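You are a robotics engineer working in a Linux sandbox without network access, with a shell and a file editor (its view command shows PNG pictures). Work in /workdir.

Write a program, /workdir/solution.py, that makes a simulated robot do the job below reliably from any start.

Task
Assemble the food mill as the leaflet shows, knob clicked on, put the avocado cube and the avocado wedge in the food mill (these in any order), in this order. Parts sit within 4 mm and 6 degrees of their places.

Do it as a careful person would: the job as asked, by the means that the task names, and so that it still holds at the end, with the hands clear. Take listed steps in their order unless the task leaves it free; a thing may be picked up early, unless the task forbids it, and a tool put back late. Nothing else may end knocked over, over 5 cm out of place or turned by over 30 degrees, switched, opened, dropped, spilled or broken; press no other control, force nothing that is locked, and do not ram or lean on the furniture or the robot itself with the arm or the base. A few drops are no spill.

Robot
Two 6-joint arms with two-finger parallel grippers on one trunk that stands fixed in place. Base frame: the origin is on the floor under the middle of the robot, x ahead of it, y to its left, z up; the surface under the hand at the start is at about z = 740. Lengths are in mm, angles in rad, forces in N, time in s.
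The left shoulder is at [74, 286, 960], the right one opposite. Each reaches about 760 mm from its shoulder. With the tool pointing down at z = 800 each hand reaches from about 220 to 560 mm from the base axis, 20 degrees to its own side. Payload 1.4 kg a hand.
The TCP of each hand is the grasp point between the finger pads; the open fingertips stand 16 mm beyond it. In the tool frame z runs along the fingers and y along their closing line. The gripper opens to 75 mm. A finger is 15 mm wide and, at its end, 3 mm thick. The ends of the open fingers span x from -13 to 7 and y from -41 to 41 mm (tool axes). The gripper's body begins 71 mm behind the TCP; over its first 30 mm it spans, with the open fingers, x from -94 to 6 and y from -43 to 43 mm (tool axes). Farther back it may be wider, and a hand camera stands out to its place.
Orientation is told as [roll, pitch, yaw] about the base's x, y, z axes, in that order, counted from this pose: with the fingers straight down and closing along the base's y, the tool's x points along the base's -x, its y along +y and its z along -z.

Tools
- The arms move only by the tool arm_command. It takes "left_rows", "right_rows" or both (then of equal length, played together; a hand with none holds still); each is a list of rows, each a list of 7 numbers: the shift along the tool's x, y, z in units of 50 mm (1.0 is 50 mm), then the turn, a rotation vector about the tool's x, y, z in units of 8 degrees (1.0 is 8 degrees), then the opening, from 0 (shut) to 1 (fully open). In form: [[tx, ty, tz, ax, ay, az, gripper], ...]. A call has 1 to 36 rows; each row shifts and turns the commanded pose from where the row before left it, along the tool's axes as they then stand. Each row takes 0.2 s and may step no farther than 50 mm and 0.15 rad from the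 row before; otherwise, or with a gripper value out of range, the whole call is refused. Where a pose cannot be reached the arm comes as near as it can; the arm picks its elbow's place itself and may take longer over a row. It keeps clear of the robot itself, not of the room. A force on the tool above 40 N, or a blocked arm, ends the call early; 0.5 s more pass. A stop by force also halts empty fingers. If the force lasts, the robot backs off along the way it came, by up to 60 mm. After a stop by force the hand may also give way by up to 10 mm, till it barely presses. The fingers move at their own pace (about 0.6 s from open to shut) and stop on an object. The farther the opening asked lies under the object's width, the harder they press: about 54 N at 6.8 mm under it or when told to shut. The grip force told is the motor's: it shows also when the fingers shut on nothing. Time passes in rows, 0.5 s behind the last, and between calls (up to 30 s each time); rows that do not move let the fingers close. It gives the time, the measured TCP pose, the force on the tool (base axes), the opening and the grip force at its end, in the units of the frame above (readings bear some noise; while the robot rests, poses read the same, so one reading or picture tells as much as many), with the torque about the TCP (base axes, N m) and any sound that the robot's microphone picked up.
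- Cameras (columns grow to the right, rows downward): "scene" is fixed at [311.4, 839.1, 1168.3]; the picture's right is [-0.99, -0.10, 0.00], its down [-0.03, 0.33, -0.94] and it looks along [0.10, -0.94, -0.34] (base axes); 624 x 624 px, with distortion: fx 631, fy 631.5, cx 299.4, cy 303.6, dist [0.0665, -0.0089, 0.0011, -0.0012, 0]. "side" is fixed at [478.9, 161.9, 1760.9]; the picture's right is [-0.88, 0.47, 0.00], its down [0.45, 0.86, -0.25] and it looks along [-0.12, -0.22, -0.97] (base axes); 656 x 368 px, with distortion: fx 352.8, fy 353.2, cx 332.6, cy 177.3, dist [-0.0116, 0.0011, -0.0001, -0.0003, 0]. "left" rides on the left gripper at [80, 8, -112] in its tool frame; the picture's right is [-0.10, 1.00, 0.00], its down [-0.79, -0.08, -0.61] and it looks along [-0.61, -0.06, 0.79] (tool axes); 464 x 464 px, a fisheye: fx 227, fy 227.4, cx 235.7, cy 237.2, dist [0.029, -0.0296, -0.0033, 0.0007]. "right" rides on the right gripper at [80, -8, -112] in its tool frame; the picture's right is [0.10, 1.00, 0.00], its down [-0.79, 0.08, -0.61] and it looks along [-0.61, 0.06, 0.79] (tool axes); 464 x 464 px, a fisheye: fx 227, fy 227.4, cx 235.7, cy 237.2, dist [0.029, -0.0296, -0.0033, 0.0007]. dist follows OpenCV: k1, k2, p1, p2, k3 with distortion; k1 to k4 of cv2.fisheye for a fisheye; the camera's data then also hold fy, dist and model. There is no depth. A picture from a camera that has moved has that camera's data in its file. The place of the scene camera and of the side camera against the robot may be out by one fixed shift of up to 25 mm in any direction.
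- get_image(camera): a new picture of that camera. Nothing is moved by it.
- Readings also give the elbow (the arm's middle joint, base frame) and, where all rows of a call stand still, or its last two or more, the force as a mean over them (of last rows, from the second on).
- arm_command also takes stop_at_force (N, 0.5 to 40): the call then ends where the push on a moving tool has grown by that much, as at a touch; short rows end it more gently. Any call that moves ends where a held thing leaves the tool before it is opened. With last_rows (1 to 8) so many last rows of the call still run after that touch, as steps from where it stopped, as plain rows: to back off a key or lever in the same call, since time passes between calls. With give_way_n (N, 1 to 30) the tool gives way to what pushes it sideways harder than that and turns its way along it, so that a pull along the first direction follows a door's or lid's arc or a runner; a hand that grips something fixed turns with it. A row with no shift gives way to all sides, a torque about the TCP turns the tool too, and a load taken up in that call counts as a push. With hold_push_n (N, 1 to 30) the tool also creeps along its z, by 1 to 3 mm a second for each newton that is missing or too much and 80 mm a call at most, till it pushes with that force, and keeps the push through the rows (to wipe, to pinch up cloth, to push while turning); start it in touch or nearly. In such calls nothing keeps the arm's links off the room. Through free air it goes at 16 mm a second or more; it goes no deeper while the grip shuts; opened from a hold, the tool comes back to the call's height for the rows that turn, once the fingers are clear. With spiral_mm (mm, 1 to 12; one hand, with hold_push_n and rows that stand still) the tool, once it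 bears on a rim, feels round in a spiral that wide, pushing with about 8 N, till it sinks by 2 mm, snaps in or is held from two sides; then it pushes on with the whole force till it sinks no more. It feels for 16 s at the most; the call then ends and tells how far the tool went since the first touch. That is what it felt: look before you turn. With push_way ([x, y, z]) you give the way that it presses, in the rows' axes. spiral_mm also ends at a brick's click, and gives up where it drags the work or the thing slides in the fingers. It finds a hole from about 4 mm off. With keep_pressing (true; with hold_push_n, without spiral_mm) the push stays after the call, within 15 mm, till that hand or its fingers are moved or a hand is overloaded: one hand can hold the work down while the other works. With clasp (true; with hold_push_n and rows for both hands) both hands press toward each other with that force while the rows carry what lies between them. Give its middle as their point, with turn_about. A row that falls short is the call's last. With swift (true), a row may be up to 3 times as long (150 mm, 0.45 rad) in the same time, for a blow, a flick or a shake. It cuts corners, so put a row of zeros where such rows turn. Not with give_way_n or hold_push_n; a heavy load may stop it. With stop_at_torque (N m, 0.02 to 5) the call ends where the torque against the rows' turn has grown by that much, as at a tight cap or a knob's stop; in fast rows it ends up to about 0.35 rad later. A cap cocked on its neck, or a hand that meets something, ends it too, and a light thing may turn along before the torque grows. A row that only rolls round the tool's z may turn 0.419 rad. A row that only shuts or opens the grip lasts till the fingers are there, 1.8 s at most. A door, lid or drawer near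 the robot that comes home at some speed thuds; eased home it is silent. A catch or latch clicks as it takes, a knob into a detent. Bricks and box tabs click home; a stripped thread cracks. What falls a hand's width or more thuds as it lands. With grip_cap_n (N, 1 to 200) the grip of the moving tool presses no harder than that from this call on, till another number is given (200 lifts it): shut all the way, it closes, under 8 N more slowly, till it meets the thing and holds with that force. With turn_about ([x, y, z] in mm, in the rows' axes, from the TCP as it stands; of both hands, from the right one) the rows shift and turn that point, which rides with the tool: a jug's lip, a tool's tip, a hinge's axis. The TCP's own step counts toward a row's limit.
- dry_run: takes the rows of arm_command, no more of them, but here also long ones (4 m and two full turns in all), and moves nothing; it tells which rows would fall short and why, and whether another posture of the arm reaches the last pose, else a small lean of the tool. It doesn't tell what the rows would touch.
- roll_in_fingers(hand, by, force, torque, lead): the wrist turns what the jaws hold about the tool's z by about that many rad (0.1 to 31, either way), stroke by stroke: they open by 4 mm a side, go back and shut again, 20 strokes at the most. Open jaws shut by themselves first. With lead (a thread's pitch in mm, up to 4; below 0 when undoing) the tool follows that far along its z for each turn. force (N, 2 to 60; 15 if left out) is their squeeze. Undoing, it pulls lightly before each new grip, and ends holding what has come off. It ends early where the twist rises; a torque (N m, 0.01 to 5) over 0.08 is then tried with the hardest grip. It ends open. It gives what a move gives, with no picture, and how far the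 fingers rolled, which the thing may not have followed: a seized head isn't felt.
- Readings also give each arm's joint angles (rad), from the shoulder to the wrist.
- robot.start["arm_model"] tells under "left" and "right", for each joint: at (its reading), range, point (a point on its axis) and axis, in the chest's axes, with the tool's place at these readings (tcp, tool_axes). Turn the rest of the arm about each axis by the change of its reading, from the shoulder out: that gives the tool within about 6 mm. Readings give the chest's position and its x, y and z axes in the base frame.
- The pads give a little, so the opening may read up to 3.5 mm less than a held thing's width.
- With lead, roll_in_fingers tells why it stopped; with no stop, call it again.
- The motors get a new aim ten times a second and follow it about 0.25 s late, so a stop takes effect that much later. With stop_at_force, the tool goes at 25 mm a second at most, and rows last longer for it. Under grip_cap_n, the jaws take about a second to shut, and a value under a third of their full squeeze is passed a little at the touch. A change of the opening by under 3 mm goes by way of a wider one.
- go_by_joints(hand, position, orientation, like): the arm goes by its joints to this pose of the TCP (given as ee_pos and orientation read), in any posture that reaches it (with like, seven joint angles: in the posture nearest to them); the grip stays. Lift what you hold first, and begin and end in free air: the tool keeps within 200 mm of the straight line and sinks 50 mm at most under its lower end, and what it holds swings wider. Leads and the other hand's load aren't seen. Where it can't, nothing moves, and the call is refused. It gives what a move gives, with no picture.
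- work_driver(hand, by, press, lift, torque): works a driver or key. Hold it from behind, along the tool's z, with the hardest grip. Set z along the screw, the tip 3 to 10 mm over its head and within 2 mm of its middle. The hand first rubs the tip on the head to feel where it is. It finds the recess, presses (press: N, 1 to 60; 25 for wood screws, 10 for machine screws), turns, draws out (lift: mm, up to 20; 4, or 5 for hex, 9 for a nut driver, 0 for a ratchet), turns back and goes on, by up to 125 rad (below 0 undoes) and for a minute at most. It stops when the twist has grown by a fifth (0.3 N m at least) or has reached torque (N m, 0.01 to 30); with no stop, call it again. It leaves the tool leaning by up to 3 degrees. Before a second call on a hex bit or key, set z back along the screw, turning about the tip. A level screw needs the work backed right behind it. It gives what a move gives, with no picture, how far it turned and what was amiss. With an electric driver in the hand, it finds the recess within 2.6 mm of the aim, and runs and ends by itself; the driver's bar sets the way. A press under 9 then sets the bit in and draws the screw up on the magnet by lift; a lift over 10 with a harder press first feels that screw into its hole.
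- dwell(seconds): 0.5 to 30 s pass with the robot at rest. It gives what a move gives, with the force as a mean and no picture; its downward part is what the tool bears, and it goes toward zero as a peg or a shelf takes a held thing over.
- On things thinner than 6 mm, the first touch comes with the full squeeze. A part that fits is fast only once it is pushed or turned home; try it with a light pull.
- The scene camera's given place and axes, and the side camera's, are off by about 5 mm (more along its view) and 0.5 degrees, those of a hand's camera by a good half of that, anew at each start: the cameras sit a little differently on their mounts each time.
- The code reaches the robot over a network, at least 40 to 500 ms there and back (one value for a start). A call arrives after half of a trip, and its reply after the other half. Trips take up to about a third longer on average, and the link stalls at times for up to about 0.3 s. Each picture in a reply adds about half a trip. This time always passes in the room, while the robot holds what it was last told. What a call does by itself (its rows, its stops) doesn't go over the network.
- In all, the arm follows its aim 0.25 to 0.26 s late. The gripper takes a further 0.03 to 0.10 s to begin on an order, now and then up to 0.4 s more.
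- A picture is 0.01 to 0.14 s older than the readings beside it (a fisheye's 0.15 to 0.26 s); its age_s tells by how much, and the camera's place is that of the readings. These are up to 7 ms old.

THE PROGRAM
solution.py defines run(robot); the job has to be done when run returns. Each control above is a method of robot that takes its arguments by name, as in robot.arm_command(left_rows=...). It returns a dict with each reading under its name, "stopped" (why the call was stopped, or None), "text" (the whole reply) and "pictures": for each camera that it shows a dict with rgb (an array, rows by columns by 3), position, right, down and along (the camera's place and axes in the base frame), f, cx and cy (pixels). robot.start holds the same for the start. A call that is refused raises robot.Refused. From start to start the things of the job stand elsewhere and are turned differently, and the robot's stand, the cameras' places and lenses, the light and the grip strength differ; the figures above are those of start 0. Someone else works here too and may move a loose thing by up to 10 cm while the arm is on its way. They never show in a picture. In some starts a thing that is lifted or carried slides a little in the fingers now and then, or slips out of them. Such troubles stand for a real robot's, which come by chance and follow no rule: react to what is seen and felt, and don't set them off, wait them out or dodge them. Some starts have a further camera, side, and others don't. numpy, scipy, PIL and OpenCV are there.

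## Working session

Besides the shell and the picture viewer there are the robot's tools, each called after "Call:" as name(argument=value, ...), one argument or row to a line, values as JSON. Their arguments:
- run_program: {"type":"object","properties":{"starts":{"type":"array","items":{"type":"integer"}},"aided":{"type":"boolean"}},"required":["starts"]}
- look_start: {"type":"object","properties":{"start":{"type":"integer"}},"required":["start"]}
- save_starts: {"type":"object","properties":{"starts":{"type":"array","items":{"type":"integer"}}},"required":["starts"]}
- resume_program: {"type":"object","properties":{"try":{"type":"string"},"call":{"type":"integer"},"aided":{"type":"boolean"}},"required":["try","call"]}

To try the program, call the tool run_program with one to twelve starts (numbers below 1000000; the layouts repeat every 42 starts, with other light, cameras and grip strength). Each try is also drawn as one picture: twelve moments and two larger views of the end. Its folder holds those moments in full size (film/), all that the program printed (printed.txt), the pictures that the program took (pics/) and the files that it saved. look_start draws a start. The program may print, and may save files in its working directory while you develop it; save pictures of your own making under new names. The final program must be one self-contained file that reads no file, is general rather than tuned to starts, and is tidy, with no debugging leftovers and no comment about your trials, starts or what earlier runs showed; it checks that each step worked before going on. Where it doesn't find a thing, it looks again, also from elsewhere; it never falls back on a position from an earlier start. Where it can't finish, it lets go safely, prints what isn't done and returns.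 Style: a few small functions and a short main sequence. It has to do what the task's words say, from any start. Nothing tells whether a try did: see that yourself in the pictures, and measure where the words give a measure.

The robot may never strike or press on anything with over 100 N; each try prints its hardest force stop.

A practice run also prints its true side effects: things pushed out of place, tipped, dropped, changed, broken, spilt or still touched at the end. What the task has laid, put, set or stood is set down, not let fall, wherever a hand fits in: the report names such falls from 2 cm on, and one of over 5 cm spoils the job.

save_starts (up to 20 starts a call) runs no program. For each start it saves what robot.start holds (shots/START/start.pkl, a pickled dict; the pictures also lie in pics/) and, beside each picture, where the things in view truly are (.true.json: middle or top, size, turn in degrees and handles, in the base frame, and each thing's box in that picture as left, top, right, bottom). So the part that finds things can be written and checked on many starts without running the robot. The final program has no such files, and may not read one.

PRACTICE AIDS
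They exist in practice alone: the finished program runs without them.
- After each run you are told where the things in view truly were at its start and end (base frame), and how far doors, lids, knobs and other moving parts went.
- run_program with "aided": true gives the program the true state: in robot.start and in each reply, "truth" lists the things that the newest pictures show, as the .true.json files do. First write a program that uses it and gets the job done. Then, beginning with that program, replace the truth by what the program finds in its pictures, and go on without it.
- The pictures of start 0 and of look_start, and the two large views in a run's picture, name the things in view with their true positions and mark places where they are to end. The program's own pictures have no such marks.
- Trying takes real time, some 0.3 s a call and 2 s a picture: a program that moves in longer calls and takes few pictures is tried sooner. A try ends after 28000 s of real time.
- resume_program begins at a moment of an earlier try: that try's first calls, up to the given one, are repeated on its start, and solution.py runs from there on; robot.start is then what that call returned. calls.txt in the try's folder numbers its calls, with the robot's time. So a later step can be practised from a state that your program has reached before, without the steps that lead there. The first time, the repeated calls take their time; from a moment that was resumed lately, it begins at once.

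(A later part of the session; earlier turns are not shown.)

```bash
cd /workdir && ls && wc -l src/*.py && cat src/k_steps.py
```

```text
G.pkl
__pycache__
ba.py
build.py
cam.py
conv.py
dbg.py
dev.py
e1.py
e2.py
e3.py
e4.py
ed.py
geo.py
lg.sh
lib.py
log.txt
ob.py
offl.py
p1.py
p2.py
p3.py
p4.py
p5.py
p6.py
p7.py
pics
q1.py
q10.py
q11.py
q12.py
q13.py
q14.py
q15.py
q16.py
q17.py
q2.py
q3.py
q4.py
q5.py
q6.py
q7.py
q8.py
q9.py
q9b.py
r1.py
rec.py
res.sh
rr.py
runs
sh.py
sheet.py
shots
solution.py
src
src_old1
src_old2
src_old3
src_old4
start0
sv
t1.py
t10.py
t11.py
t12.py
t2.py
t20.out
t20.py
t21.py
t3.py
t4.py
t5.py
t6.py
t7.py
t8.py
t9.py
tab.py
u1.py
u10.py
u2.py
u3.py
u4.pk
u4.py
u5.py
u6.pk
u6.py
u7.py
u8.py
u9.py
v
x1.py
x2.py
x3.py
x4.py
  209 src/a_base.py
  139 src/b_edges.py
   54 src/c_hand.py
  147 src/d_map.py
   68 src/e_things.py
  143 src/f_search.py
   54 src/g_room.py
  171 src/h_arm.py
  182 src/i_plan.py
  161 src/j_look.py
  221 src/k_steps.py
 1549 total
# ---------------------------------------------------------------- handling

def squared(grip):
    """A skew grip as it is once the closing fingers have turned the piece."""
    skew = wrap(4 * azimuth(grip[:3, 1])) / 4
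    return spin('z', -skew) @ grip


def pick(step, arm, grip):
    thing, views = step.thing, []
    arm.opening = step.opening
    if not arm.approach(thing.frame @ grip, step.clear + 45):
        return
    for reach, heights in (((15, 0), [step.clear + 20, step.clear]), ((1.5, 18), [8, 0]), ((0, 3), [])):
        views.append(arm.look())
        thing.frame = best_move([thing], views[-1:], shifts(thing.centre - views[0].eye, *reach)) @ thing.frame
        if observe({thing: LEVEL if level(thing.frame) else TILTED}, views)[thing] < 0.35:
            raise Trouble(f'the {thing.name} is not where it was')
        views[-1].play = 0.6
        for height in heights:
            arm.shift(lifted(thing.frame @ grip, height))
    arm.set_fingers(0, step.force)
    if not step.widths[0] < arm.width < step.widths[1]:
        let_go(arm, step, step.opening)
        step.doubt[int(arm.side > 0)] += gap(grip, step.poses)[1] < 25
        raise Trouble(f'the fingers missed the {thing.name}')
    hold = nudge(six(inv(arm.tool) @ thing.frame @ grip) * [1, 0, 1, 0, 1, 0]) @ inv(grip if step.base else squared(grip))
    if thing is KNOB:
        before = KNOB.frame
        orient_knob(views)
        hold = hold @ inv(before) @ KNOB.frame
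    arm.load, arm.hold = thing, hold
    for _ in range(3):
        arm.shift(lifted(arm.tool, 10))


def let_go(arm, step, opening):
    arm.load = None
    arm.set_fingers(opening)
    top = lifted(arm.tool, step.clear + 15)
    arm.shift(lifted(arm.tool, 12))
    arm.shift(top)


def bring_to(arm, goal, height):
    """Move the held thing to a height over its goal; gives how far above that it stays."""
    return arm.shift(lifted(goal, height) @ inv(arm.hold))


def set_down(arm, step, goal, settled):
    if not arm.approach(goal @ inv(arm.hold), 40):
        return
    for height in (25, 12, 5, 1, -3, -6, -9):
        if bring_to(arm, goal, height) > 2.5 and height < 5:
            break
    let_go(arm, step, arm.width + SPARE)
    step.thing.frame = settled
    arm.park()


def post_watcher(arm, spot, tools):
    """Bring the other hand's camera to where it sees this one's work from the side, if there is such a place."""
    for view in viewpoints(arm.other, spot, tools):
        aims = arm.other.route(view)
        if arm.other.can_follow(aims):
            return arm.other.send(aims)


def slides(arm):
    """The moves by which a held thing may have slid between the pads."""
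    step = min(100 / arm.load.size, 5)
    x, z, turn = grid(np.arange(-9, 9.1, 1.5), np.arange(-9, 9.1, 1.5), step * np.arange(-8, 9)).T
    pivot = arm.tool @ pose(PAD)
    return pivot @ pose(np.c_[x, 0 * x, z]) @ spin('y', np.radians(turn)) @ inv(pivot)


def register(arm, views, first):
    thing, mill = arm.load, mill_parts()
    if first:
        ATLAS.extend(views)
        for view in views:
            view.arm.correct(view.error)
        move = best_move(mill, views, shifts(UP, 9))
        for part in mill:
            part.frame = move @ part.frame
        thing.frame = best_move([thing], views, slides(arm), 0.01) @ thing.frame
    spread = HELD * (1 if first else 0.4) * [1, 1, 1, 1, min(1, (thing.size / 60) ** 1.5), 1]
    if observe({thing: spread, **{part: FIRM * first for part in mill}}, views)[mill[:2][-1]] < 0.25:
        raise Trouble('the mill is not where it was')


def watch(arm, first=False):
    """Bring what is known of the held thing and of both hands' places at the mill up to date."""
    register(arm, [arm.look(2 if first else 1), arm.other.look(1.5 if first else 0.3)], first)


def align(arm, step, goal):
    """Come down until the held thing is just over its way in."""
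    for attempt in range(4):
        for heights in ([25, 14], [8, 4]):
            for height in heights:
                bring_to(arm, goal, step.entry + height)
            watch(arm)
        if norm((step.thing.frame - goal)[:2, 3]) < step.tolerance * (1 + attempt / 3):
            return
        bring_to(arm, goal, step.entry + 40)
    raise Trouble(f'the {step.thing.name} does not come over its place')


def hook_in(arm, goal):
    """Dip the hopper's far side into the basin and slide it up to the wall there, which centres it."""
    for out, tilt, height in [(5, 5, 19), (5, 5, 14), (5, 5, 10), (-5, 5, 9), (-4, 2, 6), (-3, 0, 3), (0, 0, -2)]:
        bring_to(arm, goal @ about(27 * UP, nudge([out, 0, 0, 0, -tilt, 0])), height)


def lower(arm, step, goal):
    """Come down until the held thing is at its goal or bears on something; gives its height over the goal."""
    if step.thing is HOPPER:
        hook_in(arm, goal)
    else:
        for height in np.linspace(step.entry + 4, -2, int(step.entry / 12) + 4)[1:]:
            if bring_to(arm, goal, height) > 5:
                break
    watch(arm)
    return (step.thing.frame - goal)[2, 3]


def click(arm):
    """Press on the knob, harder and harder, until it snaps."""
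    start = arm.aim
    for _ in range(4):
        if 'snap' not in arm.heard:
            arm.push(np.outer([0.5, 1, 1, 1], -4 * UP))
    arm.send(slide(arm.aim, start, np.linspace(0.2, 1, 5)))


def seat_part(arm, step, goal):
    arm.heard = ''
    for _ in range(3):
        align(arm, step, goal)
        height = lower(arm, step, goal)
        if step.thing is KNOB and height < 8:
            click(arm)
        if 'snap' in arm.heard if step.thing is KNOB else height < (4 if step.base else 20):
            return
        bring_to(arm, goal, step.entry + 40)
    if step.thing is KNOB:  # its hole may be at the other end
        arm.hold = arm.hold @ KNOB_FLIP
    raise Trouble(f'the {step.thing.name} does not go home')


def sits(step, goal, views):
    """Whether a part shows in its seat."""
    share = observe({step.thing: TILTED / 2, **{part: 0 * FIRM for part in mill_parts()}}, views)[step.thing]
    return bool(share > 0.15 and np.abs(step.thing.frame - goal)[:3, 3].max() < 4.5 and norm(step.thing.frame[2, :2]) < 0.1)


def insert(arm, step, goal):
    tools = lifted(goal @ inv(arm.hold), np.linspace(0, step.entry + 40, 4))
    if not arm.approach(tools[0], step.entry + 40):
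        return
    post_watcher(arm, goal[:3, 3] + step.entry * UP, tools)
    watch(arm, True)
    goal = seat(step, azimuth(goal[:3, 0])) if step.base else goal
    seat_part(arm, step, goal)
    step.done = step.thing is KNOB
    let_go(arm, step, arm.width + SPARE)
    if step.base and not step.done:
        step.done = sits(step, goal, [arm.look(2), arm.other.look(0.3)])
    arm.other.park()
    if not step.base:
        arm.travel(overhead(arm, step.thing.centre))
        step.done = shows_in_hopper(step.thing, [arm.look()])
    if not step.done:
        raise Trouble(f'the {step.thing.name} is not in its place')
    arm.park()


def do(arms, step):
    """Bring a thing to its place, putting it down and gripping it anew on the way if need be."""
    for _ in range(12):
        holder = next((arm for arm in arms if arm.load), None)
        if step.done:
            return
        elif holder:
            goals = choose_goal(arms, holder, step)
            (insert if len(goals) == 1 else set_down)(holder, step, *goals)
        else:
            pick(step, *choose_grip(arms, step))
    raise Trouble(f'the {step.thing.name} does not come into a good grip')


def clear_away(arms):
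    for arm in sorted(arms, key=lambda arm: arm.side * arm.tool[1, 3]):
        arm.restart()


def give_up(arms):
    """Put down what is still held, and take the hands away."""
    clear_away(arms)
    for arm in arms * 4:
        if arm.load:
            rests = resting_poses(arm.load)
            set_down(arm, next_step(), *rests[hold_costs([arm], next_step(), inv(arm.hold)[None], rests[:, 0], 60).argmin()])


def run(robot):
    arms = [Arm(robot, 'left'), Arm(robot, 'right')]
    arms[0].other, arms[1].other = arms[1], arms[0]
    for shift in SURVEY_SHIFTS:
        try:
            clear_away(arms)
            locate(survey(arms, shift), any(arm.load for arm in arms))
            for step in STEPS:
                do(arms, step)
            return print('The mill is assembled and both pieces of avocado are in it.')
        except (Trouble, robot.Refused) as trouble:
            print(f'Trouble: {trouble}.')
    print('Not done:', ', '.join(step.thing.name for step in STEPS if not step.done))
    with contextlib.suppress(Trouble, robot.Refused):
        give_up(arms)
```

```bash
cd /workdir && cat src/a_base.py src/b_edges.py src/c_hand.py src/d_map.py
```

```text
import contextlib

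import cv2
import numpy as np
from scipy import ndimage
from scipy.optimize import least_squares
from scipy.spatial import cKDTree
from scipy.spatial.transform import Rotation

TABLE = 740.0
UP = np.array([0.0, 0.0, 1.0])


class Trouble(Exception):
    """A step that did not work out."""


# ---------------------------------------------------------------- poses (4 x 4 matrices, mm)

def pose(at=(0, 0, 0), turn=np.eye(3)):
    at = np.asarray(at, float)
    out = np.zeros(np.broadcast_shapes(at.shape[:-1], turn.shape[:-2]) + (4, 4))
    out[..., :3, :3], out[..., :3, 3], out[..., 3, 3] = turn, at, 1
    return out


def spin(axis, angle):
    """Turn about the axis 'x', 'y' or 'z'."""
    i, j = {'x': (1, 2), 'y': (2, 0), 'z': (0, 1)}[axis]
    out = np.tile(np.eye(4), np.shape(angle) + (1, 1))
    out[..., i, i] = out[..., j, j] = np.cos(angle)
    out[..., j, i], out[..., i, j] = np.sin(angle), -np.sin(angle)
    return out


def nudge(six):
    """Pose from a shift in mm and a rotation vector in degrees."""
    six = np.asarray(six, float)
    turn = Rotation.from_rotvec(six[..., 3:].reshape(-1, 3), degrees=True).as_matrix()
    return pose(six[..., :3], turn.reshape(six.shape[:-1] + (3, 3)))


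def six(frame):
    """Shift in mm and rotation vector in degrees of a pose."""
    turn = Rotation.from_matrix(frame[..., :3, :3].reshape(-1, 3, 3)).as_rotvec(degrees=True)
    return np.concatenate([frame[..., :3, 3], turn.reshape(frame.shape[:-2] + (3,))], -1)


def about(point, frame):
    """The same move, made about another point."""
    return pose(point) @ frame @ pose(-np.asarray(point))


def lifted(frame, height):
    return pose(np.multiply.outer(height, UP)) @ frame


def apply(frame, points):
    return points @ np.swapaxes(frame[..., :3, :3], -1, -2) + frame[..., None, :3, 3]


def unit(vector):
    return vector / (norm(vector, axis=-1, keepdims=True) + 1e-12)


def wrap(angle):
    return (angle + np.pi) % (2 * np.pi) - np.pi


def azimuth(vector):
    return np.arctan2(vector[..., 1], vector[..., 0])


def pointing(at, heading, pitch=0.0):
    """Tool pose: fingers down, then tipped by pitch toward heading; the camera trails behind."""
    return pose(at) @ spin('z', heading) @ spin('y', np.pi - np.asarray(pitch))


def grid(*axes):
    return np.stack(np.meshgrid(*axes, indexing='ij'), -1).reshape(-1, len(axes))


def rising(value, low, high):
    return np.clip((value - low) / (high - low), 0, 1)


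inv, norm = np.linalg.inv, np.linalg.norm

# ---------------------------------------------------------------- arm kinematics

UPPER_ARM, FOREARM, FOREARM_BEND, WRIST = 264.0, 252.24, 0.2402, 74.0
HAND = np.array([44.0, 0.0, 166.3])


def links(side, q):
    """Frames at shoulder, elbow, forearm's end, wrist and TCP. side is 1 (right) or -1 (left)."""
    q = np.moveaxis(q, -1, 0)
    shoulder = pose([60, -300 * side, 960]) @ spin('z', side * q[0]) @ pose([20, 0, 0])
    elbow = shoulder @ spin('y', q[1]) @ pose(UPPER_ARM * UP)
    end = elbow @ spin('y', q[2] - FOREARM_BEND) @ pose(FOREARM * UP)
    wrist = end @ spin('y', q[3] + FOREARM_BEND) @ pose(WRIST * UP)
    tcp = wrist @ spin('x', side * (q[4] - np.pi / 2)) @ spin('z', side * q[5]) @ pose(HAND)
    return shoulder, elbow, end, wrist, tcp


def forward(side, q):
    return links(side, q)[-1]


def inverse(side, tcp):
    """Joint angles for a TCP pose, elbow up; nan where it is out of reach."""
    wrist = tcp[..., :3, 3] - tcp[..., :3, :3] @ HAND - [60, -300 * side, 960]
    swing = azimuth(wrist)
    local = spin('z', -swing) @ tcp
    slope = np.arctan2(local[..., 0, 2], local[..., 2, 2]) % (2 * np.pi)
    lean = -np.arcsin(np.clip(local[..., 1, 2], -1, 1))
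    roll = np.arctan2(local[..., 1, 0], local[..., 1, 1])
    out = np.hypot(wrist[..., 0], wrist[..., 1]) - 20 - WRIST * np.sin(slope)
    up = wrist[..., 2] - WRIST * np.cos(slope)
    cosine = (out ** 2 + up ** 2 - UPPER_ARM ** 2 - FOREARM ** 2) / (2 * UPPER_ARM * FOREARM)
    bend = np.arccos(np.where(np.abs(cosine) < 1, cosine, np.nan))
    lift = np.arctan2(out, up) - np.arctan2(FOREARM * np.sin(bend), UPPER_ARM + FOREARM * cosine)
    elbow = bend + FOREARM_BEND
    return np.stack([side * swing, lift, elbow, slope - lift - elbow, side * lean + np.pi / 2, side * roll], -1)


# ---------------------------------------------------------------- pictures

def picture_frame(picture):
    axes = np.array([picture['right'], picture['down'], picture['along']]).T
    return pose(picture['position'], Rotation.from_matrix(axes).as_matrix())


class View:
    """A hand camera's picture with the joint readings q, their error, and the camera's pose, sure within play (mm)."""

    def __init__(self, picture, arm, play=0.0):
        self.arm, self.width, self.rgb, self.play = arm, arm.width, picture['rgb'], play
        self.q = inverse(arm.side, picture_frame(picture) @ inv(arm.stated))
        self.correct(arm.offset)
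        self.focal = np.array([picture['f'], picture['fy']])
        self.centre = np.array([picture['cx'], picture['cy']])
        self.lens = np.r_[np.asarray(picture['dist'])[::-1], 1.0]
        self.clear = np.ones(self.rgb.shape[:2], np.uint8)

    def camera(self, error):
        return forward(self.arm.side, self.q + error) @ self.arm.mount

    def correct(self, error):
        self.error, self.frame = error, self.camera(error)
        self.eye, self.tool = self.frame[:3, 3], self.frame @ inv(self.arm.mount)

    def project(self, points):
        local = (points - self.eye) @ self.frame[:3, :3]
        side = np.hypot(local[..., 0], local[..., 1]) + 1e-9
        angle = np.minimum(np.arctan2(side, local[..., 2]), 1.3)
        return local[..., :2] * (angle * np.polyval(self.lens, angle ** 2) / side)[..., None] * self.focal + self.centre

    def lab(self, pixels):
        rgb = sample(self.rgb, pixels).astype(np.float32) / 255
        return cv2.cvtColor(rgb.reshape(1, -1, 3), cv2.COLOR_RGB2Lab).reshape(rgb.shape)

    def rays(self, pixels):
        """Directions of these pixels in the camera's axes."""
        flat = (pixels - self.centre) / self.focal
        angle = radius = norm(flat, axis=-1, keepdims=True)
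        for _ in range(8):
            angle = np.minimum(radius / np.polyval(self.lens, angle ** 2), 1.3)
        return np.concatenate([unit(flat) * np.sin(angle), np.cos(angle)], -1)


def sample(image, pixels, blend=cv2.INTER_LINEAR):
    """Values of a picture at any array of pixel places; 0 outside."""
    flat = pixels.reshape(-1, 2).astype(np.float32)
    table = np.pad(flat, ((0, 512 - len(flat) % 512), (0, 0))).reshape(-1, 512, 2)
    values = cv2.remap(image, table, None, blend)
    return values.reshape(table.size // 2, -1)[:len(flat)].reshape(pixels.shape[:-1] + image.shape[2:])


def tones(view):
    """Redness, yellowness and lightness of each pixel, as logarithms."""
    red, green, blue = np.log(cv2.GaussianBlur(view.rgb.astype(np.float32), (0, 0), 0.6) + 6).transpose(2, 0, 1)
    return np.dstack([red - green, green - blue, (red + green + blue) / 3])


def wood_tone(views):
    """The counter's tones in one camera's pictures; all colours are judged against them."""
    seen = np.vstack([tones(view)[::4, ::4].reshape(-1, 3) for view in views])
    return np.median(seen[(np.abs(seen - [0.27, 0.4, 5.2]) < [0.13, 0.2, 0.5]).all(1)], 0)


WOOD, RED, GREEN, YELLOW, BLUE, GREY, BLACK, EDGE = range(8)


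def colours(view):
    """How surely each pixel has each colour, or lies on an edge."""
    tone = (tones(view) - view.arm.wood).astype(np.float32)
    red, yellow, light = tone.transpose(2, 0, 1)
    red = np.where(view.rgb[..., 0] > 251, np.maximum(red, 0), red)
    black = rising(light, -0.55, -0.85) * rising(red, 0.25, 0.1)
    grey = rising(red + yellow, -0.1, -0.3) * rising(red + yellow, -1.0, -0.8)
    slope = norm(np.dstack([cv2.Sobel(tone, -1, 1, 0), cv2.Sobel(tone, -1, 0, 1)]), axis=2)
    return np.dstack([
        rising(np.abs(red), 0.2, 0.12) * rising(yellow, -0.2, -0.1) * rising(yellow, 0.32, 0.2) * rising(light, -0.7, -0.5),
        rising(red, 0.3, 0.5) * rising(yellow, 0.05, -0.1) * rising(yellow, -0.6, -0.5),
        rising(red, -0.2, -0.32) * rising(yellow, -0.05, 0.1),
        rising(yellow, 0.15, 0.3) * rising(np.abs(red + 0.05), 0.25, 0.18) * rising(light, -0.8, -0.6),
        rising(red + yellow, -0.85, -1.05),
        grey * (1 - black), np.maximum(black, grey), rising(slope, 0.08, 0.5)])
# ---------------------------------------------------------------- shapes, and fitting them to pictures

LIGHTER, LESS_RED, LESS_GREEN, ANY_EDGE = np.array([[1.0, 0, 0], [0, -1, 0], [0, 0.6, -0.8], [0, 0, 0]])


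def along(line, step):
    """Evenly spaced points on a line given by its corners."""
    line = np.asarray(line, float)
    run = np.r_[0, np.cumsum(norm(np.diff(line, axis=0), axis=1))]
    marks = np.union1d(np.linspace(0, run[-1], int(run[-1] / step) + 2), run if len(line) < 12 else [])
    return np.stack([np.interp(marks, run, column) for column in line.T], -1)


def ring(radius, z, count=64):
    angle = np.linspace(0, 2 * np.pi, count + 1)
    return np.stack([radius * np.cos(angle), radius * np.sin(angle), z + 0 * angle], -1)


def lathe(*profile, step=2.0):
    """Points on a turned body, from (radius, z) pairs."""
    return np.vstack([ring(r, z, max(int(6.3 * r / step), int(48 / step))) for r, z in along(profile, step)])


def rounded(length, width, corner, z):
    """Outline of a rectangle with round corners."""
    circle = ring(corner, z, 32)[:-1]
    line = circle + np.repeat([[1, 1, 0], [-1, 1, 0], [-1, -1, 0], [1, -1, 0]], 8, 0) * (np.array([length, width, 0]) / 2 - corner)
    return np.vstack([line, line[:1]])


def block(low, high, corner=0.0, step=2.0):
    """Points on a box with round edges."""
    points = grid(*[np.linspace(a, b, int((b - a) / step) + 2) for a, b in zip(low, high)])
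    points = points[(np.isclose(points, low) | np.isclose(points, high)).any(1)]
    core = np.clip(points, np.add(low, corner), np.subtract(high, corner))
    return core + corner * unit(points - core)


class Shape:
    """Pieces (surface points, colour, edge) and lines (corners, edge). A convex piece has an edge:
    the colour step (Lab) across its outline."""

    def __init__(self, pieces, lines=()):
        self.pieces, self.lines = pieces, list(lines)
        self.skin = np.vstack([points for points, _, _ in pieces])
        self.middle = (self.skin.min(0) + self.skin.max(0)) / 2
        self.size = norm(self.skin - self.middle, axis=1).max()

    def outline(self, view, frame, spacing=1.5):
        """Points on the edges that a view could show, their directions, and their colour steps."""
        lines, eye = list(self.lines), apply(inv(frame), view.eye[None])[0]
        for points, _, edge in self.pieces:
            if edge is not None:
                local = (points - eye) @ np.linalg.svd((points[::7].mean(0) - eye)[None])[2].T
                corners = cv2.convexHull((1000 * local[:, 1:] / local[:, :1]).astype(np.float32), returnPoints=False)[:, 0]
                line = points[np.r_[corners, corners[0]]]
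                pixels = view.project(apply(frame, line)).astype(np.float32)
                lines.append((line if cv2.contourArea(pixels, True) > 0 else line[::-1], edge))
        found = []
        for line, edge in lines:
            run = np.r_[0, np.cumsum(norm(np.diff(view.project(apply(frame, line)), axis=0), axis=1))]
            marks = np.arange(spacing / 2, run[-1], spacing)
            before, after = (np.stack([np.interp(marks + d, run, column) for column in line.T], -1) for d in (-0.3, 0.3))
            found.append(np.hstack([(before + after) / 2, unit(after - before), np.tile(edge, (len(marks), 1))]))
        return np.vstack(found)


def depth_picture(view, points):
    """For each pixel, how far it is to the nearest of these surface points."""
    depth = np.full(view.clear.shape, 1e4, np.float32)
    pixels = np.round(view.project(points)).astype(int)
    inside = ((pixels >= 0) & (pixels < depth.shape[::-1])).all(1)
    np.minimum.at(depth, (pixels[inside, 1], pixels[inside, 0]), norm(points[inside] - view.eye, axis=1).astype(np.float32))
    return cv2.dilate(cv2.erode(depth, np.ones((5, 5))), np.ones((7, 7)))


def visible(view, points, depth):
    pixels = view.project(points)
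    return (sample(view.clear, pixels) > 0) & (sample(depth, pixels, cv2.INTER_NEAREST) > norm(points - view.eye, axis=-1) - 5)


def edge_profiles(view, frame, outline, offsets):
    """Pixels and normals of an outline, and the edge strength at these offsets along the normals."""
    points, directions, edges = np.hsplit(outline, 3)
    pixels = view.project(apply(frame, points))
    way = unit(view.project(apply(frame, points + 0.1 * directions)) - pixels)
    normals = np.stack([way[..., 1], -way[..., 0]], -1)
    places = pixels[..., None, :] + offsets[:, None] * normals[..., None, :]
    change = view.lab(places + 0.8 * normals[..., None, :]) - view.lab(places - 0.8 * normals[..., None, :])
    signed = np.maximum(np.sum(change * edges[:, None], -1), 0)
    return pixels, normals, np.where(edges.any(1)[:, None], signed, norm(change * [0.7, 1, 1], axis=-1))


def nearest_edges(view, frame, outline, reach):
    """The edge in the picture that goes with each point of an outline, its normal, and a weight."""
    offsets = np.arange(-reach - 0.5, reach + 0.75, 0.5)
    pixels, normals, strength = edge_profiles(view, frame, outline, offsets)
    strength = ndimage.gaussian_filter(strength, (0.7, 0.7))
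    left, middle, right = strength[:, :-2], strength[:, 1:-1], strength[:, 2:]
    merit = middle / (middle + 8) * np.exp(-0.5 * (offsets[1:-1] / reach) ** 2) * ((middle >= left) & (middle >= right))
    best = np.arange(len(pixels)), merit.argmax(1)
    bend = np.maximum(2 * middle[best] - left[best] - right[best], 1e-3)
    offset = offsets[1:-1][best[1]] + np.clip(0.25 * (right[best] - left[best]) / bend, -0.25, 0.25)
    weight = (merit[best] > 0) * middle[best] ** 2 / (middle[best] ** 2 + 9)
    return pixels + offset[:, None] * normals, normals, weight


def fit(shapes, views, place, spread, reaches=(4, 3, 2, 1.5), others=None):
    """Move shapes onto the edges in the views. place(x, i, j) is the pose of shape i in view j for the
    numbers x, which start at 0 and are trusted within spread; others are points that may hide edges in each view.
    Gives x, and for each shape and view how many outline points lie on edges and how many there are."""
    spread = np.asarray(spread, float) + 1e-4
    x, steps = np.zeros(len(spread)), np.vstack([np.zeros(len(spread)), 0.01 * np.eye(len(spread))])
    for reach in reaches:
        found = []
        for j, view in enumerate(views):
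            frames = [place(x + steps, i, j) for i in range(len(shapes))]
            depth = depth_picture(view, np.vstack((others or [])[j:j + 1] + [apply(f[0], s.skin) for s, f in zip(shapes, frames)]))
            for i, (shape, frame) in enumerate(zip(shapes, frames)):
                outline = shape.outline(view, frame[0])
                outline = outline[visible(view, apply(frame[0], outline[:, :3]), depth)]
                if len(outline):
                    edges, normals, weight = nearest_edges(view, frame[0], outline, reach)
                    misses = np.sum((view.project(apply(frame, outline[:, :3])) - edges) * normals, -1)
                    found.append(np.vstack([0 * weight + i * len(views) + j, weight, misses[0], 100 * (misses[1:] - misses[0])]))
        found = np.hstack(found + [np.zeros((3 + len(x), 0))])
        (slot, weight, miss), slope, change = found[:3], found[3:], np.zeros(len(x))
        for width in (reach, reach / 2, reach / 3, reach / 4):
            trust = weight / (1 + ((miss + change @ slope) / width) ** 2) ** 2
            change = -np.linalg.solve(slope * trust @ slope.T + np.diag(spread ** -2.0), slope @ (trust * miss) + x / spread ** 2)
        x = x + change
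    counts = [np.bincount(slot.astype(int), w, len(shapes) * len(views)) for w in (weight * (np.abs(miss + change @ slope) < 0.8), None)]
    return x, *np.reshape(counts, (2, len(shapes), len(views)))


def edge_score(view, frames, outline, reach=1.0):
    """How well an outline lies on edges at each of these poses."""
    strength = edge_profiles(view, frames, outline, np.array([-reach, 0, reach]))[2].max(-1)
    return np.mean(strength / (strength + 8), -1)
# ---------------------------------------------------------------- the hand's shape, in the tool frame

FINGER = np.array([  # z, x of the back, thickness; the front is at x = 7
    [15, -6, 2.5], [8, -12.5, 3.5], [0, -20, 5], [-10, -28, 6.6], [-16, -33, 8.6], [-26, -43, 12.9],
    [-34, -53, 16.2], [-42, -66, 19.5], [-50, -85, 22], [-54, -94, 23], [-70, -94, 24]])
FINGER_EDGE = np.array([  # the open finger's outline as the hand's own camera sees it
    [7, 57.0, -42], [7, 53.7, -34], [7, 49.95, -25], [7, 46.1, -16], [7, 44.15, -10], [7, 42.45, 0], [7, 41.0, 8],
    [7, 39.8, 14.4], [7, 37.5, 14.4], [-4.3, 37.5, 14.4], [-6.4, 37.5, 12], [-13.8, 37.5, 4], [-19.7, 37.5, -4],
    [-25.9, 37.5, -14], [-33.7, 37.5, -26]])
OPEN_FINGERS = Shape([(FINGER_EDGE, BLACK, None)], [(FINGER_EDGE[::-1], LIGHTER), (FINGER_EDGE * [1, -1, 1], LIGHTER)])


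def hand_solids(width):
    """Convex pieces: slices of both fingers, then the slide, the body and the wrist."""
    cuts = [grid([back, 7], [width / 2, width / 2 + thick], [z]) for z, back, thick in FINGER]
    slices = [np.vstack(pair) * [1, side, 1] for pair in zip(cuts, cuts[1:]) for side in (1, -1)]
    return slices + [grid([-92, 7], [-width / 2 - 24, width / 2 + 24], [-72, -62]), grid([-94, 6], [-45, 45], [-100, -70]),
                     np.vstack([ring(31, -95, 16), ring(31, -200, 16)]) - [HAND[0], 0, 0]]


def finger_skins(width, step):
    z = np.arange(15, -66, -step)
    back, thick = (np.interp(-z, -FINGER[:, 0], FINGER[:, k]) for k in (1, 2))
    finger = np.vstack([grid(np.linspace(b, 7, int(2 + (7 - b) / step / 2)), [width / 2, width / 2 + t], [h]) for h, b, t in zip(z, back, thick)])
    return np.vstack([finger, finger * [1, -1, 1]])


def hand_skin(width):
    """Points on the fingers, and with some room to spare on the body, the wrist and the camera."""
    side = max(47, width / 2 + 26)
    return np.vstack([finger_skins(width, 4), block([-96, -side, -100], [9, side, -62], 4, 11),
                      lathe((36, -112), (36, -200), step=15) - [HAND[0], 0, 0], along([[0, 0, -112], [60, 0, -112]], 8),
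                      block([60, -27, -132], [100, 27, -92], 20, 9)])


def mask_hands(view, *hands):
    """Mark the black corners of a view, and these hands (pose, opening), as not usable."""
    hidden = np.ones(view.clear.shape, np.uint8)
    cv2.circle(hidden, tuple(view.centre.astype(int)), 240, 0, -1)
    for tool, width in hands:
        for solid in hand_solids(width):
            hull = cv2.convexHull(view.project(apply(tool, solid)).astype(np.float32))
            cv2.fillConvexPoly(hidden, np.round(hull).astype(np.int32), 1)
    view.clear = 1 - cv2.dilate(hidden, np.ones((4, 4)), borderValue=1, borderType=cv2.BORDER_CONSTANT)


def find_mount(views):
    """The camera's true pose on the hand, from where the open fingers show in these views."""
    stated, first = views[0].arm.stated, views[0]
    tries = stated @ nudge(grid(*[np.arange(-7.5, 8, 1.5)] * 2, np.arange(-12, 13, 1.5), [0], [0], [0]))
    outline = OPEN_FINGERS.outline(first, first.tool, 6)
    rough = tries[edge_score(first, first.frame @ inv(tries), outline).argmax()]
    x = fit([OPEN_FINGERS], views, lambda x, i, j: views[j].frame @ inv(rough @ nudge(x)), [3, 3, 3, 0.1, 0.1, 0.1])[0]
    return rough @ nudge(x)
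# ---------------------------------------------------------------- self-calibration from matched features

PLAY = np.radians([0.2, 0.15, 0.15, 0.2, 0.3, 0.25])
WORK_AREA = np.array([[150, -620], [760, 520]])


def counter_grid(step, z=TABLE):
    x, y = (np.arange(low, high, step) for low, high in WORK_AREA.T)
    return grid(x, y, [z]).reshape(len(x), len(y), 3)


def add_features(view):
    grey = cv2.cvtColor(view.rgb, cv2.COLOR_RGB2GRAY)
    sift = cv2.SIFT_create(contrastThreshold=0.012, edgeThreshold=8, enable_precise_upscale=True)
    keys, codes = sift.detectAndCompute(grey, cv2.erode(view.clear, np.ones((9, 9))))
    small = [i for i, key in enumerate(keys) if key.size < 9]
    view.spots = view.rays(np.array([keys[i].pt for i in small]).reshape(-1, 2))
    view.codes = np.sqrt(codes[small] / codes[small].sum(1, keepdims=True)) if small else np.zeros((0, 128))


def add_grain(view):
    """The counter's wood grain as seen from straight above, and where a whole patch of it shows."""
    places = counter_grid(1.5)
    pixels = view.project(places)
    light = np.log(sample(view.rgb.astype(np.float32).sum(2), pixels) + 10)
    steep = norm(places - view.eye, axis=-1) < 1.8 * (view.eye[2] - TABLE)
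    wood = (sample(colours(view)[..., WOOD] * view.clear, pixels) > 0.3) & steep
    view.grain = cv2.GaussianBlur(light, (0, 0), 1.2) - cv2.GaussianBlur(light, (0, 0), 4)
    view.grain_clear = ndimage.minimum_filter(wood, 37, mode='constant')
    view.grain_frame = view.frame


def grain_rays(view, cells):
    return unit(apply(inv(view.grain_frame), np.c_[WORK_AREA[0] + 1.5 * cells, np.full(len(cells), TABLE)]))


def match_grain(a, b):
    """Rays of the patches of counter that two views share."""
    found = []
    for row, column in 16 * np.argwhere((a.grain_clear & b.grain_clear)[::16, ::16]):
        if min(row, column, len(a.grain) - row - 1, len(a.grain[0]) - column - 1) < 24:
            continue
        score = cv2.matchTemplate(b.grain[row - 24:row + 25, column - 24:column + 25],
                                  a.grain[row - 14:row + 15, column - 14:column + 15], cv2.TM_CCOEFF_NORMED)
        r, c = np.unravel_index(score.argmax(), score.shape)
        if score[r, c] > 0.65 and 0 < r < 20 and 0 < c < 20:
            slope = np.array([score[r + 1, c] - score[r - 1, c], score[r, c + 1] - score[r, c - 1]]) / 2
            bend = 2 * score[r, c] - np.array([score[r + 1, c] + score[r - 1, c], score[r, c + 1] + score[r, c - 1]])
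            if bend.min() > 0.02:
                found.append([row, column, *(slope / bend + [row + r - 10, column + c - 10])])
    found = np.reshape(found, (-1, 4))
    return grain_rays(a, found[:, :2]), grain_rays(b, found[:, 2:])


def match_features(a, b):
    """Rays of the features that two views share."""
    if min(len(a.codes), len(b.codes)) < 3:
        return np.zeros((0, 3)), np.zeros((0, 3))
    likeness = a.codes @ b.codes.T
    best, rows = likeness.argmax(1), np.arange(len(likeness))
    second, first = np.partition(likeness, -2, axis=1)[:, -2:].T
    good = (likeness.argmax(0)[best] == rows) & (1 - first < 0.56 * (1 - second))
    good &= np.abs(skew(a.frame, a.spots, b.frame, b.spots[best])) < 30
    return a.spots[good], b.spots[best[good]]


def turned(frames, rays):
    return (frames[..., :3, :3] @ rays[..., None])[..., 0]


def skew(frames_a, rays_a, frames_b, rays_b):
    """How far (px) two rays are from meeting."""
    b, base = turned(frames_b, rays_b), frames_b[..., :3, 3] - frames_a[..., :3, 3]
    cross_a, cross_b = np.cross(base, turned(frames_a, rays_a)), np.cross(base, b)
    return 227 * np.sum(cross_a * b, -1) / np.sqrt(np.sum(cross_a ** 2 + cross_b ** 2, -1) + 1)


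def land(frames, rays, z=TABLE):
    """Where rays meet a level plane."""
    eye, way = frames[..., :3, 3], turned(frames, rays)
    return eye + way * (z - eye[..., 2:]) / way[..., 2:]


def apart_on_counter(frames_a, rays_a, frames_b, rays_b):
    gap = (land(frames_a, rays_a) - land(frames_b, rays_b))[..., :2] * [0.7, 0.4]
    return gap.reshape(gap.shape[:-2] + (-1,))


class Atlas:
    """All pictures so far. What they share tells how far each joint is from its reading."""

    def __init__(self):
        self.views, self.ties = [], []

    def extend(self, views):
        """Take in views and correct their poses."""
        first = len(self.views)
        for view in views:
            self.add(view)
        self.adjust([8, 4, 2, 1, 0.7], first)
        self.anchor(first)
        self.adjust([6, 4, 2, 1, 0.7, 0.5, 0.5], first)

    def add(self, view):
        add_features(view)
        gaps = [norm(old.eye - view.eye) for old in self.views]
        unlike = [gap + 200 * norm(old.frame[:3, :3] - view.frame[:3, :3]) for old, gap in zip(self.views, gaps)]
        for i in [i for i in np.argsort(unlike) if gaps[i] > 30][:8]:
            self.ties.append((i, len(self.views), skew, *match_features(self.views[i], view)))
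        self.views.append(view)

    def anchor(self, first):
        """Tie the views from first on to the counter's plane by its grain."""
        for view in self.views[first:]:
            add_grain(view)
        self.ties += [(i, j, apart_on_counter, *match_grain(self.views[i], self.views[j]))
                      for i, j, measure, _, _ in self.ties if j >= first and measure is skew]

    def adjust(self, widths, first):
        """Solve for the joint errors of the views from first on; widths (px) damp false matches."""
        ties = [tie for tie in self.ties if tie[1] >= first and len(tie[3])]
        free, steps = self.views[first:], np.vstack([np.zeros(6), 1e-4 * np.eye(6)])
        for width in widths:
            stiff, pull = self.expectation(free, first == 0)
            frames = {k: self.views[k].camera(self.views[k].error + steps)[:, None] for tie in ties for k in tie[:2]}
            for i, j, measure, rays_i, rays_j in ties:
                a, b = frames[i], frames[j]
                miss = measure(a[0], rays_i, b[0], rays_j)
                slope = 1e4 * (np.vstack([measure(a[1:], rays_i, b[0], rays_j), measure(a[0], rays_i, b[1:], rays_j)]) - miss)
                slots = (6 * (np.array([[i], [j]]) - first) + np.arange(6)).ravel()
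                slope, slots = slope[slots >= 0], slots[slots >= 0]
                trust = 4 / (1 + (miss / width) ** 2) ** 2 / max(1, width ** 2)
                stiff[np.ix_(slots, slots)] += slope * trust @ slope.T
                pull[slots] += slope @ (trust * miss)
            for view, change in zip(free, np.linalg.solve(stiff, pull).reshape(-1, 6)):
                view.correct(view.error - change)

    @staticmethod
    def expectation(views, learn):
        """Joint errors lie near each arm's offsets, or near each other while those are being learnt."""
        same = np.array([[a.arm is b.arm for b in views] for a in views])
        cover = np.kron(np.eye(len(views)), np.diag(PLAY ** 2)) + learn * np.kron(same, np.radians(3) ** 2 * np.eye(6))
        stiff = inv(cover)
        return stiff, stiff @ np.ravel([view.error - (not learn) * view.arm.offset for view in views])


ATLAS = Atlas()
```

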